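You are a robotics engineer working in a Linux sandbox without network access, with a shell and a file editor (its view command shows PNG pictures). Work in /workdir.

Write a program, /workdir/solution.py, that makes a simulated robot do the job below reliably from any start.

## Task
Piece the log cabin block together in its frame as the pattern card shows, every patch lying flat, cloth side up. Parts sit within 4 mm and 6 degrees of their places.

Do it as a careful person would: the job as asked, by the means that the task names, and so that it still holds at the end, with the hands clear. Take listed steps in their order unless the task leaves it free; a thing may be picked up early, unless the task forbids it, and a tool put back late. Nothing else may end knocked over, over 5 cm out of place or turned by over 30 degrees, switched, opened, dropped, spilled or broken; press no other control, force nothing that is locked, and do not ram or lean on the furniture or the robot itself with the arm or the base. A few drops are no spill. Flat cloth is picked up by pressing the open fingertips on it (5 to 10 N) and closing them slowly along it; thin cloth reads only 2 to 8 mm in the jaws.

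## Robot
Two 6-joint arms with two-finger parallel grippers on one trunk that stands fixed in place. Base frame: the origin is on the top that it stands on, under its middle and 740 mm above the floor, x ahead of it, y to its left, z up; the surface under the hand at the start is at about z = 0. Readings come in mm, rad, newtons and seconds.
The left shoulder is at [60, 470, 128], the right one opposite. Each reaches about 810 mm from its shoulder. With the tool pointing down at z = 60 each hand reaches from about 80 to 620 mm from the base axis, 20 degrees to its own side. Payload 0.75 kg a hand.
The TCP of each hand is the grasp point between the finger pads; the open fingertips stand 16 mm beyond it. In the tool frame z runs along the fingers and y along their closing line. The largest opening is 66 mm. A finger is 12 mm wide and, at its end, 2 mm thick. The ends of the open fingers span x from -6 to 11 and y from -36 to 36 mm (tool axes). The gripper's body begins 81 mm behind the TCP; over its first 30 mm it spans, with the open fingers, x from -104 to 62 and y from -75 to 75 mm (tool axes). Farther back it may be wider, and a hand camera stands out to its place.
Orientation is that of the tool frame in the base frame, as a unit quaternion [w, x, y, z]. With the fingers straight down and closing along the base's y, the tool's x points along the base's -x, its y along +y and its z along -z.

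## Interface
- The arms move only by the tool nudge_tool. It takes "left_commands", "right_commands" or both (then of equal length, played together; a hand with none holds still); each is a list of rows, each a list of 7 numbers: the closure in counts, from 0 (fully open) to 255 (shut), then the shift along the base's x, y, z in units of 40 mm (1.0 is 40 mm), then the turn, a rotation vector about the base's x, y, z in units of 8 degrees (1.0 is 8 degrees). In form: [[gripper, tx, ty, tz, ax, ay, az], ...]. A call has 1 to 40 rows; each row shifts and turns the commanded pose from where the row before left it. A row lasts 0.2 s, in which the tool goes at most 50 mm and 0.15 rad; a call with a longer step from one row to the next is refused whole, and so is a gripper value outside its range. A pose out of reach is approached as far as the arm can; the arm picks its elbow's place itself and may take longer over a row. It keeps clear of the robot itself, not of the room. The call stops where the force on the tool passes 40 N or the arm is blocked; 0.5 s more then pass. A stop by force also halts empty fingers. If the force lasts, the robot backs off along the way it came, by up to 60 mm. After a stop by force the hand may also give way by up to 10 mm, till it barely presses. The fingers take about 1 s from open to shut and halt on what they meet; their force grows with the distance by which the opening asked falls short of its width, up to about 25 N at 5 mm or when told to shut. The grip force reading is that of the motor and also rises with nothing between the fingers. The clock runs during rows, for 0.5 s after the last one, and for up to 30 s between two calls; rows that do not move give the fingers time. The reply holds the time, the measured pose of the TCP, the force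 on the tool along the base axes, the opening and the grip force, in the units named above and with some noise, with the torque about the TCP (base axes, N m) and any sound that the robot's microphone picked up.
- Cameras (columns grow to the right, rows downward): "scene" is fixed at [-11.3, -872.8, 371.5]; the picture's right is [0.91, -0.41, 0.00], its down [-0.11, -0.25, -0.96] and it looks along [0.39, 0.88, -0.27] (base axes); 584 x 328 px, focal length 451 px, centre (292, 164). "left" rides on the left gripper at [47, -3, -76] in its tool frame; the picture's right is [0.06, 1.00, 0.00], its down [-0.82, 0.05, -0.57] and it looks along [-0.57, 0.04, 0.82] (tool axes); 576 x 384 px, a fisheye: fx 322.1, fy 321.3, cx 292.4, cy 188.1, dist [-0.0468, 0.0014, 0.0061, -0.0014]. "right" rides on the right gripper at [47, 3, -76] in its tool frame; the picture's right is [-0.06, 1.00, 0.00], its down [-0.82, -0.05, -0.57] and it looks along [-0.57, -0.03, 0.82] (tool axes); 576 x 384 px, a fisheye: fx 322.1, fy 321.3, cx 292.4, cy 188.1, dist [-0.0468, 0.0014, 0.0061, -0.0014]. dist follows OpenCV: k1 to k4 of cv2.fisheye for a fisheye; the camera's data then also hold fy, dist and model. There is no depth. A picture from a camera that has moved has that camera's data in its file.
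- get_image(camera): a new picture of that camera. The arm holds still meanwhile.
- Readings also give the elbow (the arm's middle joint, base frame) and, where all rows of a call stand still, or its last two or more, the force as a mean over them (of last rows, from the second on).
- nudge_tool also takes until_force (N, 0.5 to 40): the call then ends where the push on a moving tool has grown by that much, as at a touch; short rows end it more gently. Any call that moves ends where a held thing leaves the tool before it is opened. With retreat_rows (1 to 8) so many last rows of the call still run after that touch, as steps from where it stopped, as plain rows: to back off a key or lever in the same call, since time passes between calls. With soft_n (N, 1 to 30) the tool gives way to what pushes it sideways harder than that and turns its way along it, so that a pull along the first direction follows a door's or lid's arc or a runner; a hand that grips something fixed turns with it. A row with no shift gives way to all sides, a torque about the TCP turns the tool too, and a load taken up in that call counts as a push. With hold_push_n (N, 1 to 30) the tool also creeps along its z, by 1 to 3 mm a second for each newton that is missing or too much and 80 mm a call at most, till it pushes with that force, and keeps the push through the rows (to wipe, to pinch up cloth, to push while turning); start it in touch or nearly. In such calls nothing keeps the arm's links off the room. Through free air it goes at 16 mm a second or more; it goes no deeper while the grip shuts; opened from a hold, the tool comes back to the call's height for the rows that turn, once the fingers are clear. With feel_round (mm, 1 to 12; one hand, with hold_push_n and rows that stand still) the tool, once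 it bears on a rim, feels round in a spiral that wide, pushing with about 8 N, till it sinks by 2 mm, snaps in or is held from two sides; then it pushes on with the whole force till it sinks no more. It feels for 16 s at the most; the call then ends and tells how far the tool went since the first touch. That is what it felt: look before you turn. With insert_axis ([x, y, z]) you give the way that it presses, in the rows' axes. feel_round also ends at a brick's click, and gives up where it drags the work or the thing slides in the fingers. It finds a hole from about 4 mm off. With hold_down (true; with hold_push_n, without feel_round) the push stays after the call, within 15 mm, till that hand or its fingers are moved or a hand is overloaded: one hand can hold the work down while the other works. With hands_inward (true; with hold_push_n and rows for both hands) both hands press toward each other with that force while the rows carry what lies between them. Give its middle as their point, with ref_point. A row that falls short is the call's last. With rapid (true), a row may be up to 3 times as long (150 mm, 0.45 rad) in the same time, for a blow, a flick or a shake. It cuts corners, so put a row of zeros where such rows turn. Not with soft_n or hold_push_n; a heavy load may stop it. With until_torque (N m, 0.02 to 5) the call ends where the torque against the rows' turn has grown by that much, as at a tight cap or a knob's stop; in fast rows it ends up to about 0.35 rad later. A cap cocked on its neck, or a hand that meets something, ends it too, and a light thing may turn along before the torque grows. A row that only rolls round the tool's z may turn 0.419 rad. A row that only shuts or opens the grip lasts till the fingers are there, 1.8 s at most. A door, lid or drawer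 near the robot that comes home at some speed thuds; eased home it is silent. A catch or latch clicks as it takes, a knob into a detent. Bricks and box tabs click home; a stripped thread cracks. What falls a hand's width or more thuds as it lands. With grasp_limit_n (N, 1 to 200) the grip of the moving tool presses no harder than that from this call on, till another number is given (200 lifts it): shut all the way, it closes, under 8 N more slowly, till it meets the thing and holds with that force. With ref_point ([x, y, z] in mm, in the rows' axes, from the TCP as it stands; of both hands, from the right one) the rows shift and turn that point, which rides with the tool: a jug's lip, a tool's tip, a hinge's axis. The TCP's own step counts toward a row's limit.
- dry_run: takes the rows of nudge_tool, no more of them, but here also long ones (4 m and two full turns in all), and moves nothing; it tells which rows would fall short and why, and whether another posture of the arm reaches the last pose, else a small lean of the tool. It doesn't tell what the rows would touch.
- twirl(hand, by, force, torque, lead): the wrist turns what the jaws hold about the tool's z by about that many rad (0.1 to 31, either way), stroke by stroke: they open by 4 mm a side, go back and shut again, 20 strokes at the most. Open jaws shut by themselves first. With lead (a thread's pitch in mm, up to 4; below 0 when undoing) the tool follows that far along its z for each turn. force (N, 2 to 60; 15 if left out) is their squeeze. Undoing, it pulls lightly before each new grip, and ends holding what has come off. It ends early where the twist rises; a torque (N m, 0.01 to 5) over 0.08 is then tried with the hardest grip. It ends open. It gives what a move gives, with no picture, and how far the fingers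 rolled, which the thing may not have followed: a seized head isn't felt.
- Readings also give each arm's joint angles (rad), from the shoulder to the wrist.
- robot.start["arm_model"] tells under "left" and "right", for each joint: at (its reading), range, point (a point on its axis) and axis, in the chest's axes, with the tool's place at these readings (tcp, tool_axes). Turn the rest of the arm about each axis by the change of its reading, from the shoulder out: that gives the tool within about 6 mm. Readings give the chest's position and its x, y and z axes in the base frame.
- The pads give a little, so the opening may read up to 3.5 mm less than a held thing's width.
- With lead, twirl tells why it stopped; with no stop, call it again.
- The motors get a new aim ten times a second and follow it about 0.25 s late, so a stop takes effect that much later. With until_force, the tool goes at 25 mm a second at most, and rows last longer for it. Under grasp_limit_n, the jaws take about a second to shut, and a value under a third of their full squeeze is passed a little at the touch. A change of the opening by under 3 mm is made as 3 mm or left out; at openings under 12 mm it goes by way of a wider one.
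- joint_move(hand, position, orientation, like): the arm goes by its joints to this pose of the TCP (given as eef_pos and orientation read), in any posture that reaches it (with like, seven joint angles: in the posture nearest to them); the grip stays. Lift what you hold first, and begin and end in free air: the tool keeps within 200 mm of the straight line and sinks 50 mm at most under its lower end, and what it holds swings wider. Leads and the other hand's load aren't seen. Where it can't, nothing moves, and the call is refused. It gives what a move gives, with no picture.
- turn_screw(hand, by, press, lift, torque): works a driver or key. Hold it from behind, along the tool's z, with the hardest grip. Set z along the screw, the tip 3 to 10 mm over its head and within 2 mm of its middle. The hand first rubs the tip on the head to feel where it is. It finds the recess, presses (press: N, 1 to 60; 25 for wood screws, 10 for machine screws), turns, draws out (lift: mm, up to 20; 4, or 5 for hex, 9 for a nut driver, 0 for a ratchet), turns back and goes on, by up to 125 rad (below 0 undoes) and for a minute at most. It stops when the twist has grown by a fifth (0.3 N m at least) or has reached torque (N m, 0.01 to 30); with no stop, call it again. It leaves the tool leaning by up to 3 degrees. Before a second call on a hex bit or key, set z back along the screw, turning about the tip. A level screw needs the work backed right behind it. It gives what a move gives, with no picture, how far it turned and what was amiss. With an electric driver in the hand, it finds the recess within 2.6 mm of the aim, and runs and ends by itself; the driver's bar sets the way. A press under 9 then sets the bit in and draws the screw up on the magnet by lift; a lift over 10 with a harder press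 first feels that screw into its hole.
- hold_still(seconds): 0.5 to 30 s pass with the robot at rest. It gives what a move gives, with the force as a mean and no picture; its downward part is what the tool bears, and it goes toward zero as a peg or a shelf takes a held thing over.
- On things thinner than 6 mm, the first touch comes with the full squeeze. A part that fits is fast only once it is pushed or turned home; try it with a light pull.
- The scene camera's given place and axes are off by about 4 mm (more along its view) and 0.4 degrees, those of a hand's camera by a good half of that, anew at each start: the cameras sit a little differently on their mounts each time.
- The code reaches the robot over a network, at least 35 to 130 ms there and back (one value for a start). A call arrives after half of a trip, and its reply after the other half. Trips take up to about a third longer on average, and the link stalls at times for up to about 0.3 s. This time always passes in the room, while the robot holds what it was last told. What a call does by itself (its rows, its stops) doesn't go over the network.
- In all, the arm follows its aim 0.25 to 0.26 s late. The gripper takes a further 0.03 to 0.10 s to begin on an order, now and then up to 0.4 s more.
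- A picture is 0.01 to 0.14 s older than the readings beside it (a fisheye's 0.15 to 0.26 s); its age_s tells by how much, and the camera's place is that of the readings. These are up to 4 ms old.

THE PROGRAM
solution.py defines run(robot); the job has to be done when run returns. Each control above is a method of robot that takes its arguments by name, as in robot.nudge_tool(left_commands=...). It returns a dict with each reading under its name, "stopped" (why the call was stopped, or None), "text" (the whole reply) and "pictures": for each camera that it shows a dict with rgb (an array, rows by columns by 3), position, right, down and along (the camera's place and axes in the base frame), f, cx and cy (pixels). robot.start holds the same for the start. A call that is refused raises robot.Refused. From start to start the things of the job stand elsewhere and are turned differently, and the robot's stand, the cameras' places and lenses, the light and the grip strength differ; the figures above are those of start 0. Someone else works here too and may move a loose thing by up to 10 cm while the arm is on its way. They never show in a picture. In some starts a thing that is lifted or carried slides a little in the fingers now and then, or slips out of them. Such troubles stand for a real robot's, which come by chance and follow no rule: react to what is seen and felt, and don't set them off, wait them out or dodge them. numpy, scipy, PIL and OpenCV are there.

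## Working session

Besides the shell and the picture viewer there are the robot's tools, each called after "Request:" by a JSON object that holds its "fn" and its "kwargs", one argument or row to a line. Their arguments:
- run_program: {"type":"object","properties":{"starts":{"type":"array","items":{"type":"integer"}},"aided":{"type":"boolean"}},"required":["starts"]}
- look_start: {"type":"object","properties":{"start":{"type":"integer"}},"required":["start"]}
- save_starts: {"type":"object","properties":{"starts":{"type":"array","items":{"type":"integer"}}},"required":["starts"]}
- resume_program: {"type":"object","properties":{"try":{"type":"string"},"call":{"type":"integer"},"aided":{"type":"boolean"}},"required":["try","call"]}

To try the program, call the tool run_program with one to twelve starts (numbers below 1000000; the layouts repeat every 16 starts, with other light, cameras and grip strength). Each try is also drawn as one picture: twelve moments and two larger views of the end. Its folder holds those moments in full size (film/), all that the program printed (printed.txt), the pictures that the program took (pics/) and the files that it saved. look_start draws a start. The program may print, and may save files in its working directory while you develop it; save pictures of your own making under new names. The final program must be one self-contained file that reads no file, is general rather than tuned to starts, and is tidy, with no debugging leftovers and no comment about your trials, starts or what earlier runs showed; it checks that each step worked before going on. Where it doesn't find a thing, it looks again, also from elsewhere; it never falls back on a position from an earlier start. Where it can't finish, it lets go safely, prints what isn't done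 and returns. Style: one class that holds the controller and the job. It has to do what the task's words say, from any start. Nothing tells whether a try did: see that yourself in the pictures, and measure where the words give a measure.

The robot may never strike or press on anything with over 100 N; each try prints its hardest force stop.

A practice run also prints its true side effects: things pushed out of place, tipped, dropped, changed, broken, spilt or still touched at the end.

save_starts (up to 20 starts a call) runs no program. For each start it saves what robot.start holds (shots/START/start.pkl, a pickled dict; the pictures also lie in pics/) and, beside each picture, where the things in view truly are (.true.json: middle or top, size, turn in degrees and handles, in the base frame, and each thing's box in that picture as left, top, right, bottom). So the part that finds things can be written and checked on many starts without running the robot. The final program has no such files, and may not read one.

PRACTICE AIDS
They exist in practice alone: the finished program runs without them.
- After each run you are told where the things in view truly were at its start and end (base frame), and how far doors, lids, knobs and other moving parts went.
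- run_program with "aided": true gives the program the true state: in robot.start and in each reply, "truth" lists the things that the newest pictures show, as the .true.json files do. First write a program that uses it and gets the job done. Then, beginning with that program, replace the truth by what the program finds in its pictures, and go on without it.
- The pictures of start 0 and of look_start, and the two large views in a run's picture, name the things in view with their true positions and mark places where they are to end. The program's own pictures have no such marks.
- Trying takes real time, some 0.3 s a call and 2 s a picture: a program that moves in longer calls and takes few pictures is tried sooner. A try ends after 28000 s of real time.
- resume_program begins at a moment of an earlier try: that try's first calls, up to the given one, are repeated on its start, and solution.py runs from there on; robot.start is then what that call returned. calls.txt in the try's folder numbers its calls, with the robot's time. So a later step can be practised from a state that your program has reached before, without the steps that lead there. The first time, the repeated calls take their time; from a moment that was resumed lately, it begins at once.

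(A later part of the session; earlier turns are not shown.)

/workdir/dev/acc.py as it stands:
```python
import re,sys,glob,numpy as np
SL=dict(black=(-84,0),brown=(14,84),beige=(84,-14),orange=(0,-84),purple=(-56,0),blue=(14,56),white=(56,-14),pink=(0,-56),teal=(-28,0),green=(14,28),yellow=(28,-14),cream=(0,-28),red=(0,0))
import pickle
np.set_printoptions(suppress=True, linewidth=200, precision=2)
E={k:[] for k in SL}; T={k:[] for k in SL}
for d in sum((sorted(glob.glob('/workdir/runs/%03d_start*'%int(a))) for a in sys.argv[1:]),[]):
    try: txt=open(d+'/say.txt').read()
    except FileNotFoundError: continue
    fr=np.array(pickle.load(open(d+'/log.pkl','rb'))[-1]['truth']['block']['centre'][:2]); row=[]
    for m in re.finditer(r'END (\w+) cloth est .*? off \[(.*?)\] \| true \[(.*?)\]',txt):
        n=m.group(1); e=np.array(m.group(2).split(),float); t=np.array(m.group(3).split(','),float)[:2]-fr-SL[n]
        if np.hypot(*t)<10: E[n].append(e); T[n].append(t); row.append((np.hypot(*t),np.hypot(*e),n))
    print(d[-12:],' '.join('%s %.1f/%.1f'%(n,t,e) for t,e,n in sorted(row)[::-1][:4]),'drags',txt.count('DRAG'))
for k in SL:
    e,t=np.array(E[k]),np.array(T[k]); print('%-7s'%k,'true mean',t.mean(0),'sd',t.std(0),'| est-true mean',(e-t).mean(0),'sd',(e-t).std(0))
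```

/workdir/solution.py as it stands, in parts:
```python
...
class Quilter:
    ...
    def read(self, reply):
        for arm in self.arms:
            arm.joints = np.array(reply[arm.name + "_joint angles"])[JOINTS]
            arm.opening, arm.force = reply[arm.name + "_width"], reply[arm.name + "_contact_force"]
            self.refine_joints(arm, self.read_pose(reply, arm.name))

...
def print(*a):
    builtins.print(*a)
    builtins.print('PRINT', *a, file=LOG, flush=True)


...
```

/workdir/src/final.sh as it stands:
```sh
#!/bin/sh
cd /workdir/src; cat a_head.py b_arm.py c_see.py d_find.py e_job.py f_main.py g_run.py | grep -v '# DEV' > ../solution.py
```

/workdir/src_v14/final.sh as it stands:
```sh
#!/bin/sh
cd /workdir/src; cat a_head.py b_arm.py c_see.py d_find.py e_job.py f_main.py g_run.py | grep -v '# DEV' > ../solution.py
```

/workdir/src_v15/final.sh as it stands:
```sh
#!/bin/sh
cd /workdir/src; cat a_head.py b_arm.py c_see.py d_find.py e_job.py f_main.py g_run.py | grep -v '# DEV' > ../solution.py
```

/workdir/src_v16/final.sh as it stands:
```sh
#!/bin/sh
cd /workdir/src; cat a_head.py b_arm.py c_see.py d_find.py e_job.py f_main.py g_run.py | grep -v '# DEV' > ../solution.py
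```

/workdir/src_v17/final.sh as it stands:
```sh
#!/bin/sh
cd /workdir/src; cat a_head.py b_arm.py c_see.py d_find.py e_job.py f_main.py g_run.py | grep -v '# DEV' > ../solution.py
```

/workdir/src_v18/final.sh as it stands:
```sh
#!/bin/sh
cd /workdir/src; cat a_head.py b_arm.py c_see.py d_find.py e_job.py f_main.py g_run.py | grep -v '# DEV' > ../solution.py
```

Request:
{"fn": "run_program", "kwargs": {
  "starts": [107,108,109,110,111,112,113,114,115,116,20,21],
  "aided": true
}}

```text
start 107: the program ran to its end; ended at 797 s after 440 calls; force stops 0; side effects: none; picture: runs/041_start107/film.png
truly, at the start (base frame, mm): red patch square middle [438.0, 290.0, 9.0], turned -129.0 degrees; cream patch square middle [208.0, -292.0, 9.0], turned 173.0 degrees; yellow patch strip middle [486.0, 203.0, 9.0], turned 82.0 degrees; green patch strip middle [313.0, -413.0, 9.0], turned -22.0 degrees; teal patch strip middle [412.0, -224.0, 9.0], turned 27.0 degrees; pink patch strip middle [516.0, 356.0, 9.0], turned -18.0 degrees; white patch strip middle [264.0, -244.0, 9.0], turned 5.0 degrees; blue patch strip middle [155.0, 291.0, 9.0], turned -173.0 degrees; purple patch strip middle [224.0, 436.0, 9.0], turned 43.0 degrees; orange patch strip middle [512.0, -409.0, 9.0], turned -102.0 degrees; beige patch strip middle [199.0, 206.0, 9.0], turned 170.0 degrees; brown patch strip middle [435.0, -356.0, 9.0], turned -98.0 degrees; black patch strip middle [359.0, 137.0, 9.0], turned 4.0 degrees; block frame middle [360.0, -45.0, 9.0], turned -90.0 degrees; pattern card middle [655.0, 58.0, 133.0], turned -88.0 degrees
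truly, at the end (base frame, mm): red patch square middle [360.0, -46.0, 17.0], turned -2.0 degrees; cream patch square middle [360.0, -75.0, 17.0], turned 180.0 degrees; yellow patch strip middle [390.0, -60.0, 17.0], turned -90.0 degrees; green patch strip middle [374.0, -16.0, 17.0], turned -180.0 degrees; teal patch strip middle [332.0, -45.0, 17.0], turned 90.0 degrees; pink patch strip middle [360.0, -103.0, 17.0], turned -180.0 degrees; white patch strip middle [419.0, -60.0, 17.0], turned 90.0 degrees; blue patch strip middle [375.0, 12.0, 17.0], turned 0.0 degrees; purple patch strip middle [303.0, -45.0, 17.0], turned 90.0 degrees; orange patch strip middle [361.0, -130.0, 17.0], turned -180.0 degrees; beige patch strip middle [446.0, -59.0, 17.0], turned -90.0 degrees; brown patch strip middle [374.0, 40.0, 17.0], turned 0.0 degrees; black patch strip middle [275.0, -46.0, 17.0], turned -90.0 degrees
The block is pieced together.

start 108: the program ran to its end; ended at 997 s after 534 calls; force stops 0; side effects: none; picture: runs/041_start108/film.png
truly, at the start (base frame, mm): red patch square middle [431.0, 232.0, 9.0], turned -166.0 degrees; cream patch square middle [413.0, -336.0, 9.0], turned 140.0 degrees; yellow patch strip middle [242.0, 431.0, 9.0], turned 153.0 degrees; green patch strip middle [291.0, -296.0, 9.0], turned -147.0 degrees; teal patch strip middle [487.0, -238.0, 9.0], turned 26.0 degrees; pink patch strip middle [198.0, 270.0, 9.0], turned -114.0 degrees; white patch strip middle [210.0, -342.0, 9.0], turned -72.0 degrees; blue patch strip middle [348.0, 324.0, 9.0], turned -84.0 degrees; purple patch strip middle [391.0, 430.0, 9.0], turned -13.0 degrees; orange patch strip middle [341.0, -165.0, 9.0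], turned -166.0 degrees; beige patch strip middle [614.0, 402.0, 9.0], turned -60.0 degrees; brown patch strip middle [282.0, -236.0, 9.0], turned -3.0 degrees; black patch strip middle [328.0, 162.0, 9.0], turned -6.0 degrees; block frame middle [360.0, 5.0, 9.0], turned -90.0 degrees; pattern card middle [634.0, 59.0, 133.0], turned -97.0 degrees
truly, at the end (base frame, mm): red patch square middle [362.0, 5.0, 17.0], turned 90.0 degrees; cream patch square middle [361.0, -24.0, 17.0], turned 179.0 degrees; yellow patch strip middle [390.0, -9.0, 17.0], turned -89.0 degrees; green patch strip middle [375.0, 35.0, 17.0], turned 0.0 degrees; teal patch strip middle [331.0, 5.0, 17.0], turned 89.0 degrees; pink patch strip middle [362.0, -52.0, 17.0], turned 180.0 degrees; white patch strip middle [419.0, -9.0, 17.0], turned 90.0 degrees; blue patch strip middle [374.0, 64.0, 17.0], turned 0.0 degrees; purple patch strip middle [303.0, 6.0, 17.0], turned -90.0 degrees; orange patch strip middle [361.0, -80.0, 17.0], turned -180.0 degrees; beige patch strip middle [446.0, -8.0, 17.0], turned -90.0 degrees; brown patch strip middle [374.0, 91.0, 17.0], turned -180.0 degrees; black patch strip middle [275.0, 4.0, 17.0], turned -90.0 degrees
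the brown patch slipped out of the fingers
the white patch is not where it was
the pink patch slipped out of the fingers
The block is pieced together.

start 109: the program ran to its end; ended at 957 s after 498 calls; force stops 0; side effects: none; picture: runs/041_start109/film.png
truly, at the start (base frame, mm): red patch square middle [494.0, 416.0, 9.0], turned 77.0 degrees; cream patch square middle [478.0, -344.0, 9.0], turned -155.0 degrees; yellow patch strip middle [635.0, 364.0, 9.0], turned -143.0 degrees; green patch strip middle [589.0, -212.0, 9.0], turned -90.0 degrees; teal patch strip middle [484.0, -221.0, 9.0], turned 16.0 degrees; pink patch strip middle [338.0, 426.0, 9.0], turned -17.0 degrees; white patch strip middle [426.0, -144.0, 9.0], turned 177.0 degrees; blue patch strip middle [225.0, 471.0, 9.0], turned -106.0 degrees; purple patch strip middle [436.0, 292.0, 9.0], turned 44.0 degrees; orange patch strip middle [284.0, -323.0, 9.0], turned -29.0 degrees; beige patch strip middle [262.0, 309.0, 9.0], turned -145.0 degrees; brown patch strip middle [155.0, -150.0, 9.0], turned 177.0 degrees; black patch strip middle [240.0, 172.0, 9.0], turned 172.0 degrees; block frame middle [360.0, 5.0, 9.0], turned -90.0 degrees; pattern card middle [612.0, 80.0, 133.0], turned -89.0 degrees
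truly, at the end (base frame, mm): red patch square middle [361.0, 6.0, 17.0], turned -90.0 degrees; cream patch square middle [361.0, -23.0, 17.0], turned -90.0 degrees; yellow patch strip middle [390.0, -9.0, 17.0], turned -89.0 degrees; green patch strip middle [374.0, 34.0, 17.0], turned 180.0 degrees; teal patch strip middle [331.0, 5.0, 17.0], turned 90.0 degrees; pink patch strip middle [361.0, -53.0, 17.0], turned -180.0 degrees; white patch strip middle [419.0, -9.0, 17.0], turned 90.0 degrees; blue patch strip middle [375.0, 63.0, 17.0], turned 180.0 degrees; purple patch strip middle [303.0, 4.0, 17.0], turned -90.0 degrees; orange patch strip middle [361.0, -80.0, 17.0], turned 0.0 degrees; beige patch strip middle [446.0, -8.0, 17.0], turned -90.0 degrees; brown patch strip middle [373.0, 90.0, 17.0], turned 0.0 degrees; black patch strip middle [275.0, 4.0, 17.0], turned 90.0 degrees
the left hand does not get down to [621. 385.  39.]
the yellow patch is not where it was
The block is pieced together.

start 110: the program ran to its end; ended at 822 s after 455 calls; force stops 0; side effects: none; picture: runs/041_start110/film.png
truly, at the start (base frame, mm): red patch square middle [319.0, 252.0, 9.0], turned 90.0 degrees; cream patch square middle [414.0, -275.0, 9.0], turned -62.0 degrees; yellow patch strip middle [405.0, 419.0, 9.0], turned -98.0 degrees; green patch strip middle [418.0, -195.0, 9.0], turned 60.0 degrees; teal patch strip middle [247.0, -408.0, 9.0], turned -165.0 degrees; pink patch strip middle [465.0, 179.0, 9.0], turned -156.0 degrees; white patch strip middle [189.0, 22.0, 9.0], turned -70.0 degrees; blue patch strip middle [277.0, 451.0, 9.0], turned -155.0 degrees; purple patch strip middle [481.0, 317.0, 9.0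], turned -173.0 degrees; orange patch strip middle [518.0, -411.0, 9.0], turned 177.0 degrees; beige patch strip middle [196.0, 293.0, 9.0], turned -45.0 degrees; brown patch strip middle [146.0, -148.0, 9.0], turned -30.0 degrees; black patch strip middle [229.0, 173.0, 9.0], turned -2.0 degrees; block frame middle [360.0, 5.0, 9.0], turned -90.0 degrees; pattern card middle [663.0, 18.0, 133.0], turned -89.0 degrees
truly, at the end (base frame, mm): red patch square middle [360.0, 5.0, 17.0], turned -90.0 degrees; cream patch square middle [360.0, -25.0, 17.0], turned 0.0 degrees; yellow patch strip middle [389.0, -10.0, 17.0], turned -90.0 degrees; green patch strip middle [372.0, 35.0, 17.0], turned -180.0 degrees; teal patch strip middle [330.0, 5.0, 17.0], turned -90.0 degrees; pink patch strip middle [361.0, -53.0, 17.0], turned -179.0 degrees; white patch strip middle [418.0, -9.0, 17.0], turned 90.0 degrees; blue patch strip middle [374.0, 63.0, 17.0], turned -180.0 degrees; purple patch strip middle [302.0, 5.0, 17.0], turned 90.0 degrees; orange patch strip middle [361.0, -80.0, 17.0], turned -180.0 degrees; beige patch strip middle [446.0, -9.0, 17.0], turned 90.0 degrees; brown patch strip middle [372.0, 90.0, 17.0], turned 0.0 degrees; black patch strip middle [275.0, 5.0, 17.0], turned -90.0 degrees
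the black patch is not where it was
The block is pieced together.

start 111: the program ran to its end; ended at 861 s after 480 calls; force stops 0; side effects: none; picture: runs/041_start111/film.png
truly, at the start (base frame, mm): red patch square middle [447.0, 376.0, 9.0], turned -75.0 degrees; cream patch square middle [534.0, -354.0, 9.0], turned -141.0 degrees; yellow patch strip middle [534.0, 251.0, 9.0], turned -63.0 degrees; green patch strip middle [475.0, -355.0, 9.0], turned 65.0 degrees; teal patch strip middle [209.0, -366.0, 9.0], turned -86.0 degrees; pink patch strip middle [544.0, 373.0, 9.0], turned 165.0 degrees; white patch strip middle [243.0, -162.0, 9.0], turned -17.0 degrees; blue patch strip middle [158.0, 30.0, 9.0], turned -78.0 degrees; purple patch strip middle [190.0, 420.0, 9.0], turned 76.0 degrees; orange patch strip middle [380.0, -339.0, 9.0], turned 82.0 degrees; beige patch strip middle [325.0, 284.0, 9.0], turned 26.0 degrees; brown patch strip middle [314.0, -227.0, 9.0], turned -2.0 degrees; black patch strip middle [261.0, 187.0, 9.0], turned -175.0 degrees; block frame middle [360.0, 5.0, 9.0], turned -90.0 degrees; pattern card middle [686.0, 10.0, 133.0], turned -92.0 degrees
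truly, at the end (base frame, mm): red patch square middle [361.0, 6.0, 17.0], turned -90.0 degrees; cream patch square middle [361.0, -25.0, 17.0], turned -90.0 degrees; yellow patch strip middle [390.0, -9.0, 17.0], turned 89.0 degrees; green patch strip middle [374.0, 35.0, 17.0], turned 179.0 degrees; teal patch strip middle [332.0, 7.0, 17.0], turned 90.0 degrees; pink patch strip middle [360.0, -54.0, 17.0], turned 0.0 degrees; white patch strip middle [419.0, -9.0, 17.0], turned -90.0 degrees; blue patch strip middle [375.0, 62.0, 17.0], turned 0.0 degrees; purple patch strip middle [303.0, 4.0, 17.0], turned -90.0 degrees; orange patch strip middle [360.0, -81.0, 17.0], turned 0.0 degrees; beige patch strip middle [446.0, -8.0, 17.0], turned 90.0 degrees; brown patch strip middle [374.0, 90.0, 17.0], turned -180.0 degrees; black patch strip middle [276.0, 5.0, 17.0], turned 90.0 degrees
the black patch is not where it was
The block is pieced together.

start 112: the program ran to its end; ended at 984 s after 568 calls; force stops 0; side effects: none; picture: runs/041_start112/film.png
truly, at the start (base frame, mm): red patch square middle [516.0, -73.0, 9.0], turned -160.0 degrees; cream patch square middle [390.0, -148.0, 9.0], turned 84.0 degrees; yellow patch strip middle [220.0, 389.0, 9.0], turned 78.0 degrees; green patch strip middle [499.0, -381.0, 9.0], turned -113.0 degrees; teal patch strip middle [531.0, -273.0, 9.0], turned -98.0 degrees; pink patch strip middle [525.0, 365.0, 9.0], turned -39.0 degrees; white patch strip middle [439.0, -254.0, 9.0], turned 38.0 degrees; blue patch strip middle [372.0, 520.0, 9.0], turned -153.0 degrees; purple patch strip middle [531.0, 208.0, 9.0], turned 91.0 degrees; orange patch strip middle [256.0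, -180.0, 9.0], turned -30.0 degrees; beige patch strip middle [363.0, 319.0, 9.0], turned -30.0 degrees; brown patch strip middle [269.0, -359.0, 9.0], turned 177.0 degrees; black patch strip middle [261.0, 176.0, 9.0], turned 2.0 degrees; block frame middle [360.0, 5.0, 9.0], turned -90.0 degrees; pattern card middle [676.0, 16.0, 133.0], turned -90.0 degrees
truly, at the end (base frame, mm): red patch square middle [362.0, 7.0, 17.0], turned -91.0 degrees; cream patch square middle [363.0, -22.0, 17.0], turned 90.0 degrees; yellow patch strip middle [390.0, -8.0, 17.0], turned -90.0 degrees; green patch strip middle [374.0, 36.0, 17.0], turned 0.0 degrees; teal patch strip middle [333.0, 7.0, 17.0], turned -89.0 degrees; pink patch strip middle [362.0, -53.0, 17.0], turned 0.0 degrees; white patch strip middle [418.0, -7.0, 17.0], turned -90.0 degrees; blue patch strip middle [375.0, 63.0, 17.0], turned -180.0 degrees; purple patch strip middle [302.0, 5.0, 17.0], turned 90.0 degrees; orange patch strip middle [360.0, -80.0, 17.0], turned 0.0 degrees; beige patch strip middle [446.0, -8.0, 17.0], turned 90.0 degrees; brown patch strip middle [372.0, 90.0, 17.0], turned 0.0 degrees; black patch strip middle [275.0, 5.0, 17.0], turned -90.0 degrees
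the teal patch slipped out of the fingers
The block is pieced together.

start 113: the program ran to its end; ended at 1101 s after 613 calls; force stops 0; side effects: none; picture: runs/041_start113/film.png
truly, at the start (base frame, mm): red patch square middle [397.0, 136.0, 9.0], turned -163.0 degrees; cream patch square middle [248.0, -490.0, 9.0], turned 178.0 degrees; yellow patch strip middle [477.0, 89.0, 9.0], turned -42.0 degrees; green patch strip middle [329.0, -507.0, 9.0], turned -2.0 degrees; teal patch strip middle [449.0, -271.0, 9.0], turned 76.0 degrees; pink patch strip middle [384.0, 367.0, 9.0], turned 5.0 degrees; white patch strip middle [298.0, -247.0, 9.0], turned -3.0 degrees; blue patch strip middle [240.0, 196.0, 9.0], turned 133.0 degrees; purple patch strip middle [213.0, 335.0, 9.0], turned -29.0 degrees; orange patch strip middle [511.0, -489.0, 9.0], turned -105.0 degrees; beige patch strip middle [430.0, 249.0, 9.0], turned -14.0 degrees; brown patch strip middle [276.0, -348.0, 9.0], turned -14.0 degrees; black patch strip middle [261.0, 63.0, 9.0], turned -3.0 degrees; block frame middle [360.0, -95.0, 9.0], turned -90.0 degrees
truly, at the end (base frame, mm): red patch square middle [360.0, -95.0, 17.0], turned 0.0 degrees; cream patch square middle [360.0, -123.0, 17.0], turned -90.0 degrees; yellow patch strip middle [390.0, -108.0, 17.0], turned -91.0 degrees; green patch strip middle [374.0, -65.0, 17.0], turned 0.0 degrees; teal patch strip middle [332.0, -93.0, 17.0], turned 90.0 degrees; pink patch strip middle [360.0, -151.0, 17.0], turned 180.0 degrees; white patch strip middle [418.0, -107.0, 17.0], turned 90.0 degrees; blue patch strip middle [374.0, -36.0, 17.0], turned 0.0 degrees; purple patch strip middle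 [305.0, -92.0, 17.0], turned 90.0 degrees; orange patch strip middle [360.0, -179.0, 17.0], turned 180.0 degrees; beige patch strip middle [445.0, -108.0, 17.0], turned -90.0 degrees; brown patch strip middle [374.0, -9.0, 17.0], turned 180.0 degrees; black patch strip middle [275.0, -94.0, 17.0], turned -90.0 degrees
the purple patch is not where it was
the purple patch slipped out of the fingers
the purple patch is not seen in the fingers
The block is pieced together.

start 114: the program ran to its end; ended at 822 s after 467 calls; force stops 0; side effects: none; picture: runs/041_start114/film.png
truly, at the start (base frame, mm): red patch square middle [386.0, 418.0, 9.0], turned 39.0 degrees; cream patch square middle [299.0, -179.0, 9.0], turned 119.0 degrees; yellow patch strip middle [591.0, 325.0, 9.0], turned 85.0 degrees; green patch strip middle [517.0, -371.0, 9.0], turned 89.0 degrees; teal patch strip middle [460.0, -395.0, 9.0], turned 95.0 degrees; pink patch strip middle [423.0, 282.0, 9.0], turned 155.0 degrees; white patch strip middle [140.0, -99.0, 9.0], turned -81.0 degrees; blue patch strip middle [217.0, 229.0, 9.0], turned 12.0 degrees; purple patch strip middle [263.0, 397.0, 9.0], turned -137.0 degrees; orange patch strip middle [276.0, -322.0, 9.0], turned -103.0 degrees; beige patch strip middle [231.0, 299.0, 9.0], turned -4.0 degrees; brown patch strip middle [429.0, -260.0, 9.0], turned 170.0 degrees; black patch strip middle [394.0, 197.0, 9.0], turned 1.0 degrees; block frame middle [360.0, 5.0, 9.0], turned -90.0 degrees; pattern card middle [687.0, -35.0, 133.0], turned -96.0 degrees
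truly, at the end (base frame, mm): red patch square middle [360.0, 6.0, 17.0], turned 0.0 degrees; cream patch square middle [361.0, -25.0, 17.0], turned 180.0 degrees; yellow patch strip middle [390.0, -10.0, 17.0], turned -89.0 degrees; green patch strip middle [375.0, 35.0, 17.0], turned -180.0 degrees; teal patch strip middle [331.0, 4.0, 17.0], turned 90.0 degrees; pink patch strip middle [360.0, -53.0, 17.0], turned 0.0 degrees; white patch strip middle [419.0, -7.0, 17.0], turned 90.0 degrees; blue patch strip middle [374.0, 63.0, 17.0], turned 0.0 degrees; purple patch strip middle [303.0, 4.0, 17.0], turned 90.0 degrees; orange patch strip middle [360.0, -80.0, 17.0], turned -180.0 degrees; beige patch strip middle [446.0, -9.0, 17.0], turned 90.0 degrees; brown patch strip middle [373.0, 90.0, 17.0], turned 0.0 degrees; black patch strip middle [276.0, 4.0, 17.0], turned -90.0 degrees
the green patch is not where it was
The block is pieced together.

start 115: the program ran to its end; ended at 1072 s after 554 calls; force stops 0; side effects: none; picture: runs/041_start115/film.png
truly, at the start (base frame, mm): red patch square middle [494.0, 200.0, 9.0], turned 127.0 degrees; cream patch square middle [520.0, -125.0, 9.0], turned -100.0 degrees; yellow patch strip middle [474.0, 410.0, 9.0], turned -58.0 degrees; green patch strip middle [616.0, -313.0, 9.0], turned -59.0 degrees; teal patch strip middle [516.0, -241.0, 9.0], turned 92.0 degrees; pink patch strip middle [158.0, 53.0, 9.0], turned 84.0 degrees; white patch strip middle [114.0, -55.0, 9.0], turned -164.0 degrees; blue patch strip middle [150.0, 286.0, 9.0], turned 99.0 degrees; purple patch strip middle [313.0, 432.0, 9.0], turned -93.0 degrees; orange patch strip middle [334.0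, -378.0, 9.0], turned 177.0 degrees; beige patch strip middle [438.0, 281.0, 9.0], turned 12.0 degrees; brown patch strip middle [396.0, -254.0, 9.0], turned -66.0 degrees; black patch strip middle [338.0, 191.0, 9.0], turned 2.0 degrees; block frame middle [360.0, 5.0, 9.0], turned -90.0 degrees; pattern card middle [655.0, -23.0, 133.0], turned -92.0 degrees
truly, at the end (base frame, mm): red patch square middle [362.0, 6.0, 17.0], turned 0.0 degrees; cream patch square middle [362.0, -25.0, 17.0], turned 90.0 degrees; yellow patch strip middle [391.0, -10.0, 17.0], turned 90.0 degrees; green patch strip middle [375.0, 34.0, 17.0], turned 180.0 degrees; teal patch strip middle [332.0, 4.0, 17.0], turned 90.0 degrees; pink patch strip middle [360.0, -53.0, 17.0], turned 1.0 degrees; white patch strip middle [419.0, -9.0, 17.0], turned 90.0 degrees; blue patch strip middle [374.0, 62.0, 17.0], turned -180.0 degrees; purple patch strip middle [303.0, 5.0, 17.0], turned -90.0 degrees; orange patch strip middle [360.0, -81.0, 17.0], turned -180.0 degrees; beige patch strip middle [446.0, -9.0, 17.0], turned 90.0 degrees; brown patch strip middle [374.0, 90.0, 17.0], turned 0.0 degrees; black patch strip middle [276.0, 5.0, 17.0], turned -90.0 degrees
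the orange patch slipped out of the fingers
the orange patch slipped out of the fingers
the yellow patch is not where it was
The block is pieced together.

start 116: the program ran to its end; ended at 868 s after 467 calls; force stops 0; side effects: none; picture: runs/041_start116/film.png
truly, at the start (base frame, mm): red patch square middle [269.0, 434.0, 9.0], turned 37.0 degrees; cream patch square middle [467.0, -151.0, 9.0], turned -58.0 degrees; yellow patch strip middle [549.0, 300.0, 9.0], turned -172.0 degrees; green patch strip middle [520.0, -265.0, 9.0], turned -102.0 degrees; teal patch strip middle [369.0, -218.0, 9.0], turned 9.0 degrees; pink patch strip middle [412.0, 345.0, 9.0], turned 80.0 degrees; white patch strip middle [248.0, -190.0, 9.0], turned -19.0 degrees; blue patch strip middle [316.0, 311.0, 9.0], turned 113.0 degrees; purple patch strip middle [437.0, 494.0, 9.0], turned 63.0 degrees; orange patch strip middle [210.0, -348.0, 9.0], turned 122.0 degrees; beige patch strip middle [206.0, 302.0, 9.0], turned 64.0 degrees; brown patch strip middle [182.0, -34.0, 9.0], turned 72.0 degrees; black patch strip middle [417.0, 201.0, 9.0], turned 9.0 degrees; block frame middle [360.0, 5.0, 9.0], turned -90.0 degrees; pattern card middle [657.0, 14.0, 133.0], turned -90.0 degrees
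truly, at the end (base frame, mm): red patch square middle [361.0, 4.0, 17.0], turned -90.0 degrees; cream patch square middle [361.0, -25.0, 17.0], turned 0.0 degrees; yellow patch strip middle [391.0, -10.0, 17.0], turned 90.0 degrees; green patch strip middle [374.0, 34.0, 17.0], turned -1.0 degrees; teal patch strip middle [331.0, 5.0, 17.0], turned 90.0 degrees; pink patch strip middle [362.0, -53.0, 17.0], turned 0.0 degrees; white patch strip middle [418.0, -8.0, 17.0], turned -90.0 degrees; blue patch strip middle [374.0, 62.0, 17.0], turned -180.0 degrees; purple patch strip middle [303.0, 3.0, 17.0], turned -90.0 degrees; orange patch strip middle [362.0, -81.0, 17.0], turned 0.0 degrees; beige patch strip middle [446.0, -8.0, 17.0], turned -90.0 degrees; brown patch strip middle [374.0, 90.0, 17.0], turned -180.0 degrees; black patch strip middle [275.0, 4.0, 17.0], turned -90.0 degrees
the black patch slipped out of the fingers
the pink patch is not where it was
The block is pieced together.

start 20: the program ran to its end; ended at 748 s after 427 calls; force stops 0; side effects: none; picture: runs/041_start20/film.png
truly, at the start (base frame, mm): red patch square middle [269.0, 434.0, 9.0], turned 37.0 degrees; cream patch square middle [467.0, -151.0, 9.0], turned -58.0 degrees; yellow patch strip middle [549.0, 300.0, 9.0], turned -172.0 degrees; green patch strip middle [520.0, -265.0, 9.0], turned -102.0 degrees; teal patch strip middle [369.0, -218.0, 9.0], turned 9.0 degrees; pink patch strip middle [412.0, 345.0, 9.0], turned 80.0 degrees; white patch strip middle [248.0, -190.0, 9.0], turned -19.0 degrees; blue patch strip middle [316.0, 311.0, 9.0], turned 113.0 degrees; purple patch strip middle [437.0, 494.0, 9.0], turned 63.0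 degrees; orange patch strip middle [209.0, -348.0, 9.0], turned 122.0 degrees; beige patch strip middle [206.0, 302.0, 9.0], turned 64.0 degrees; brown patch strip middle [182.0, -34.0, 9.0], turned 72.0 degrees; black patch strip middle [417.0, 201.0, 9.0], turned 9.0 degrees; block frame middle [360.0, 5.0, 9.0], turned -90.0 degrees; pattern card middle [657.0, 14.0, 133.0], turned -90.0 degrees
truly, at the end (base frame, mm): red patch square middle [360.0, 6.0, 17.0], turned 90.0 degrees; cream patch square middle [360.0, -25.0, 17.0], turned 0.0 degrees; yellow patch strip middle [391.0, -9.0, 17.0], turned 90.0 degrees; green patch strip middle [374.0, 35.0, 17.0], turned 0.0 degrees; teal patch strip middle [330.0, 5.0, 17.0], turned 90.0 degrees; pink patch strip middle [361.0, -53.0, 17.0], turned 0.0 degrees; white patch strip middle [418.0, -8.0, 17.0], turned -90.0 degrees; blue patch strip middle [375.0, 63.0, 17.0], turned -180.0 degrees; purple patch strip middle [302.0, 4.0, 17.0], turned -90.0 degrees; orange patch strip middle [361.0, -80.0, 17.0], turned 0.0 degrees; beige patch strip middle [446.0, -8.0, 17.0], turned -90.0 degrees; brown patch strip middle [373.0, 90.0, 17.0], turned -180.0 degrees; black patch strip middle [275.0, 5.0, 17.0], turned -90.0 degrees
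The block is pieced together.

start 21: the program ran to its end; ended at 810 s after 467 calls; force stops 0; side effects: none; picture: runs/041_start21/film.png
truly, at the start (base frame, mm): red patch square middle [246.0, 269.0, 9.0], turned 34.0 degrees; cream patch square middle [128.0, -193.0, 9.0], turned -164.0 degrees; yellow patch strip middle [336.0, 396.0, 9.0], turned -52.0 degrees; green patch strip middle [466.0, -210.0, 9.0], turned -137.0 degrees; teal patch strip middle [476.0, -35.0, 9.0], turned 83.0 degrees; pink patch strip middle [463.0, 169.0, 9.0], turned 81.0 degrees; white patch strip middle [312.0, -157.0, 9.0], turned -13.0 degrees; blue patch strip middle [349.0, 256.0, 9.0], turned -155.0 degrees; purple patch strip middle [471.0, 450.0, 9.0], turned 14.0 degrees; orange patch strip middle [210.0, -325.0, 9.0], turned -139.0 degrees; beige patch strip middle [117.0, 284.0, 9.0], turned 171.0 degrees; brown patch strip middle [339.0, -367.0, 9.0], turned 95.0 degrees; black patch strip middle [228.0, 171.0, 9.0], turned 1.0 degrees; block frame middle [310.0, 5.0, 9.0], turned -90.0 degrees; pattern card middle [641.0, 29.0, 133.0], turned -95.0 degrees
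truly, at the end (base frame, mm): red patch square middle [311.0, 5.0, 17.0], turned 0.0 degrees; cream patch square middle [309.0, -24.0, 17.0], turned -180.0 degrees; yellow patch strip middle [340.0, -8.0, 17.0], turned -89.0 degrees; green patch strip middle [325.0, 35.0, 17.0], turned -180.0 degrees; teal patch strip middle [282.0, 5.0, 17.0], turned -90.0 degrees; pink patch strip middle [311.0, -53.0, 17.0], turned 0.0 degrees; white patch strip middle [367.0, -10.0, 17.0], turned 91.0 degrees; blue patch strip middle [324.0, 63.0, 17.0], turned -180.0 degrees; purple patch strip middle [252.0, 5.0, 17.0], turned -90.0 degrees; orange patch strip middle [310.0, -80.0, 17.0], turned -180.0 degrees; beige patch strip middle [395.0, -7.0, 17.0], turned -90.0 degrees; brown patch strip middle [323.0, 90.0, 17.0], turned -180.0 degrees; black patch strip middle [225.0, 5.0, 17.0], turned -90.0 degrees
The block is pieced together.
```

```bash
cd /workdir/dev; python3 acc.py 41; grep -h " END " ../runs/041_start112/say.txt | cut -c1-200;  grep -h " END " ../runs/041_start113/say.txt | cut -c1-200
```

```text
041_start107 pink 2.2/2.6 white 2.2/2.2 black 2.2/2.0 cream 2.2/1.9 drags 0
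041_start108 black 2.8/1.6 pink 2.2/2.5 white 2.2/2.3 teal 2.2/2.0 drags 2
041_start109 purple 2.2/2.1 brown 2.2/1.4 black 2.2/1.1 pink 2.0/2.1 drags 3
041_start110 green 2.8/2.3 pink 2.2/1.8 brown 2.2/1.3 cream 2.0/2.3 drags 0
041_start111 green 3.2/2.8 teal 3.2/2.0 pink 2.2/2.3 white 2.2/1.8 drags 3
041_start112 cream 3.2/1.9 green 3.0/2.8 white 2.8/2.4 pink 2.8/2.1 drags 6
041_start113 white 2.2/1.9 purple 2.2/1.6 blue 2.0/2.0 yellow 2.0/1.5 drags 4
041_start114 white 2.8/2.5 pink 2.2/2.2 purple 2.2/2.1 brown 2.2/1.9 drags 0
041_start115 white 2.2/2.1 blue 2.2/1.9 purple 2.2/1.8 red 2.2/1.5 drags 1
041_start116 purple 2.8/2.3 yellow 2.2/2.5 pink 2.2/2.4 orange 2.2/2.2 drags 1
/041_start20 yellow 3.0/2.8 blue 2.2/2.3 purple 2.2/2.2 pink 2.2/2.0 drags 0
/041_start21 pink 2.2/2.2 yellow 2.2/2.0 beige 2.2/1.8 green 2.2/1.5 drags 1
black   true mean [-1.33 -0.33] sd [0.47 0.85] | est-true mean [0.13 0.1 ] sd [0.61 1.07]
brown   true mean [-1.25  1.17] sd [0.6  0.37] | est-true mean [ 0.28 -0.73] sd [0.41 0.4 ]
beige   true mean [1.25 0.75] sd [0.43 0.72] | est-true mean [-0.2  -0.56] sd [0.47 0.47]
orange  true mean [ 0.   -1.17] sd [0.71 0.37] | est-true mean [-0.1  -0.27] sd [0.53 0.35]
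purple  true mean [-1.75 -0.17] sd [0.83 0.99] | est-true mean [ 0.03 -0.08] sd [0.21 0.43]
blue    true mean [-0.17  1.83] sd [0.69 0.37] | est-true mean [ 0.29 -0.21] sd [0.49 0.29]
white   true mean [1.83 0.5 ] sd [0.37 1.04] | est-true mean [-0.07 -0.26] sd [0.38 0.32]
pink    true mean [ 0.25 -1.83] sd [1.01 0.37] | est-true mean [-0.26 -0.21] sd [0.61 0.29]
teal    true mean [-1.17  0.33] sd [0.99 1.11] | est-true mean [ 0.1  -0.18] sd [0.46 0.41]
green   true mean [-0.42  1.75] sd [0.76 0.72] | est-true mean [ 0.23 -0.31] sd [0.43 0.31]
yellow  true mean [ 1.58 -0.17] sd [0.64 0.8 ] | est-true mean [ 0.13 -0.19] sd [0.33 0.46]
cream   true mean [ 0.17 -1.25] sd [0.99 0.92] | est-true mean [-0.12 -0.3 ] sd [0.49 0.4 ]
red     true mean [0.25 0.42] sd [0.83 1.19] | est-true mean [-0.3  -0.16] sd [0.42 0.5 ]
[984 #568] END red cloth est [361.9   8.1  17.4] yaw 90.5 tilt 0.0 off [1.  1.8] | true [362.0, 7.0, 17.0] -91.0 tilt 0 err [-0.1  1.1  0.4]
[984 #568] END cream cloth est [363.1 -21.   17.3] yaw 90.7 tilt 0.1 off [1.8 0.7] | true [363.0, -22.0, 17.0] 90.0 tilt 0 err [0.1 1.  0.3]
[984 #568] END yellow cloth est [391.1  -7.   17.4] yaw 91.0 tilt 0.0 off [2.  0.4] | true [390.0, -8.0, 17.0] -90.0 tilt 0 err [1.1 1.  0.4]
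[984 #568] END green cloth est [374.5  37.2  17.2] yaw -178.8 tilt 0.2 off [-0.1  2.8] | true [374.0, 36.0, 17.0] 0.0 tilt 0 err [0.5 1.2 0.2]
[984 #568] END teal cloth est [333.2   8.   17.2] yaw 91.0 tilt 0.1 off [0.2 2. ] | true [333.0, 7.0, 17.0] -89.0 tilt 0 err [0.2 1.  0.2]
[984 #568] END pink cloth est [362.4 -51.7  17.2] yaw -179.2 tilt 0.1 off [ 0.7 -2. ] | true [362.0, -53.0, 17.0] 0.0 tilt 0 err [0.4 1.3 0.2]
[984 #568] END white cloth est [419.   -5.7  17.3] yaw -89.2 tilt 0.3 off [1.9 1.4] | true [418.0, -7.0, 17.0] -90.0 tilt 0 err [1.  1.3 0.3]
[984 #568] END blue cloth est [374.9  64.1  17.2] yaw 0.5 tilt 0.4 off [0.6 1.7] | true [375.0, 63.0, 17.0] -180.0 tilt 0 err [-0.1  1.1  0.2]
[984 #568] END purple cloth est [303.1   5.3  17.2] yaw -89.2 tilt 0.3 off [-1.9 -0.3] | true [302.0, 5.0, 17.0] 90.0 tilt 0 err [1.1 0.3 0.2]
[984 #568] END orange cloth est [361.8 -79.1  17.3] yaw 0.8 tilt 0.1 off [-0.2 -1.3] | true [360.0, -80.0, 17.0] 0.0 tilt 0 err [1.8 0.9 0.3]
[984 #568] END beige cloth est [446.1  -6.6  17.2] yaw 90.8 tilt 0.8 off [1.  0.1] | true [446.0, -8.0, 17.0] 90.0 tilt 0 err [0.1 1.4 0.2]
[984 #568] END brown cloth est [372.1  90.9  17.1] yaw 0.3 tilt 0.2 off [-1.9  0.5] | true [372.0, 90.0, 17.0] 0.0 tilt 0 err [0.1 0.9 0.1]
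[984 #568] END black cloth est [275.7   4.9  17.3] yaw -89.7 tilt 0.3 off [-1.3 -0.3] | true [275.0, 5.0, 17.0] -90.0 tilt 0 err [ 0.7 -0.1  0.3]
[1100 #613] END red cloth est [366.4 -98.4  17. ] yaw 90.6 tilt 0.0 off [-0.8 -0.4] | true [360.0, -95.0, 17.0] 0.0 tilt 0 err [ 6.4 -3.4  0. ]
[1100 #613] END cream cloth est [ 366.8 -127.1   17. ] yaw 89.8 tilt 0.1 off [-0.3 -1.2] | true [360.0, -123.0, 17.0] -90.0 tilt 0 err [ 6.8 -4.1  0. ]
[1100 #613] END yellow cloth est [ 396.7 -112.1   17. ] yaw 89.3 tilt 0.1 off [ 1.5 -0.1] | true [390.0, -108.0, 17.0] -91.0 tilt 0 err [ 6.7 -4.1  0. ]
[1100 #613] END green cloth est [381.6 -68.9  17. ] yaw -0.1 tilt 0.1 off [0.1 1.1] | true [374.0, -65.0, 17.0] 0.0 tilt 0 err [ 7.6 -3.9  0. ]
[1100 #613] END teal cloth est [339.2 -97.3  17.1] yaw 90.3 tilt 0.0 off [-0.   0.5] | true [332.0, -93.0, 17.0] 90.0 tilt 0 err [ 7.2 -4.3  0.1]
[1100 #613] END pink cloth est [ 367.1 -155.3   17. ] yaw -0.6 tilt 0.2 off [ 0.1 -1.4] | true [360.0, -151.0, 17.0] 180.0 tilt 0 err [ 7.1 -4.3 -0. ]
[1100 #613] END white cloth est [ 425.  -111.6   17.1] yaw 89.9 tilt 0.3 off [1.8 0.7] | true [418.0, -107.0, 17.0] 90.0 tilt 0 err [ 7.  -4.6  0.1]
[1100 #613] END blue cloth est [381.4 -40.   17.1] yaw 180.0 tilt 0.2 off [-0.1  2. ] | true [374.0, -36.0, 17.0] 0.0 tilt 0 err [ 7.4 -4.   0.1]
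[1100 #613] END purple cloth est [311.8 -96.2  17.1] yaw 90.1 tilt 0.0 off [0.5 1.5] | true [305.0, -92.0, 17.0] 90.0 tilt 0 err [ 6.8 -4.2  0.1]
[1100 #613] END orange cloth est [ 366.6 -183.3   17. ] yaw -0.5 tilt 0.1 off [-0.2 -1.4] | true [360.0, -179.0, 17.0] 180.0 tilt 0 err [ 6.6 -4.3 -0. ]
[1100 #613] END beige cloth est [ 452.1 -112.3   17.2] yaw 89.8 tilt 0.8 off [0.9 0.1] | true [445.0, -108.0, 17.0] -90.0 tilt 0 err [ 7.1 -4.3  0.2]
[1100 #613] END brown cloth est [381.1 -13.4  17. ] yaw -179.7 tilt 0.1 off [-0.6  0.6] | true [374.0, -9.0, 17.0] 180.0 tilt 0 err [ 7.1 -4.4  0. ]
[1100 #613] END black cloth est [281.4 -99.1  17.2] yaw 89.9 tilt 0.4 off [-1.8 -1.5] | true [275.0, -94.0, 17.0] -90.0 tilt 0 err [ 6.4 -5.1  0.2]
```

```bash
cd /workdir/src; ./final.sh; cd ..; python3 -c "import solution"; wc -l solution.py; awk 'length>120' solution.py | wc -l; grep -n -i -E "truth|DEV|open\(|pickle|start [0-9]|trial run|earlier|debug|TODO" solution.py; python3 -m pyflakes solution.py 2>&1 | head; python3 - <<'E'
import ast,re
s=open('/workdir/solution.py').read(); t=ast.parse(s)
names=[n.name for n in ast.walk(t) if isinstance(n,(ast.FunctionDef,ast.ClassDef))]
for n in t.body:
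    if isinstance(n,ast.Assign):
        for x in ast.walk(n.targets[0]):
            if isinstance(x,ast.Name): names.append(x.id)
print([n for n in names if len(re.findall(r'\b'+n+r'\b',s))<2])
E
cp solution.py final_v18.py; md5sum solution.py
```

```text
1812 solution.py
0
1753:            todo = [patch for patch in reversed(self.patches)
1755:            if not todo:
1757:            patch = max(todo, key=self.urgency)
python3.13: No module named pyflakes
['__init__']
f05fe2e184f891b0ea3279c696c643ed  solution.py
```

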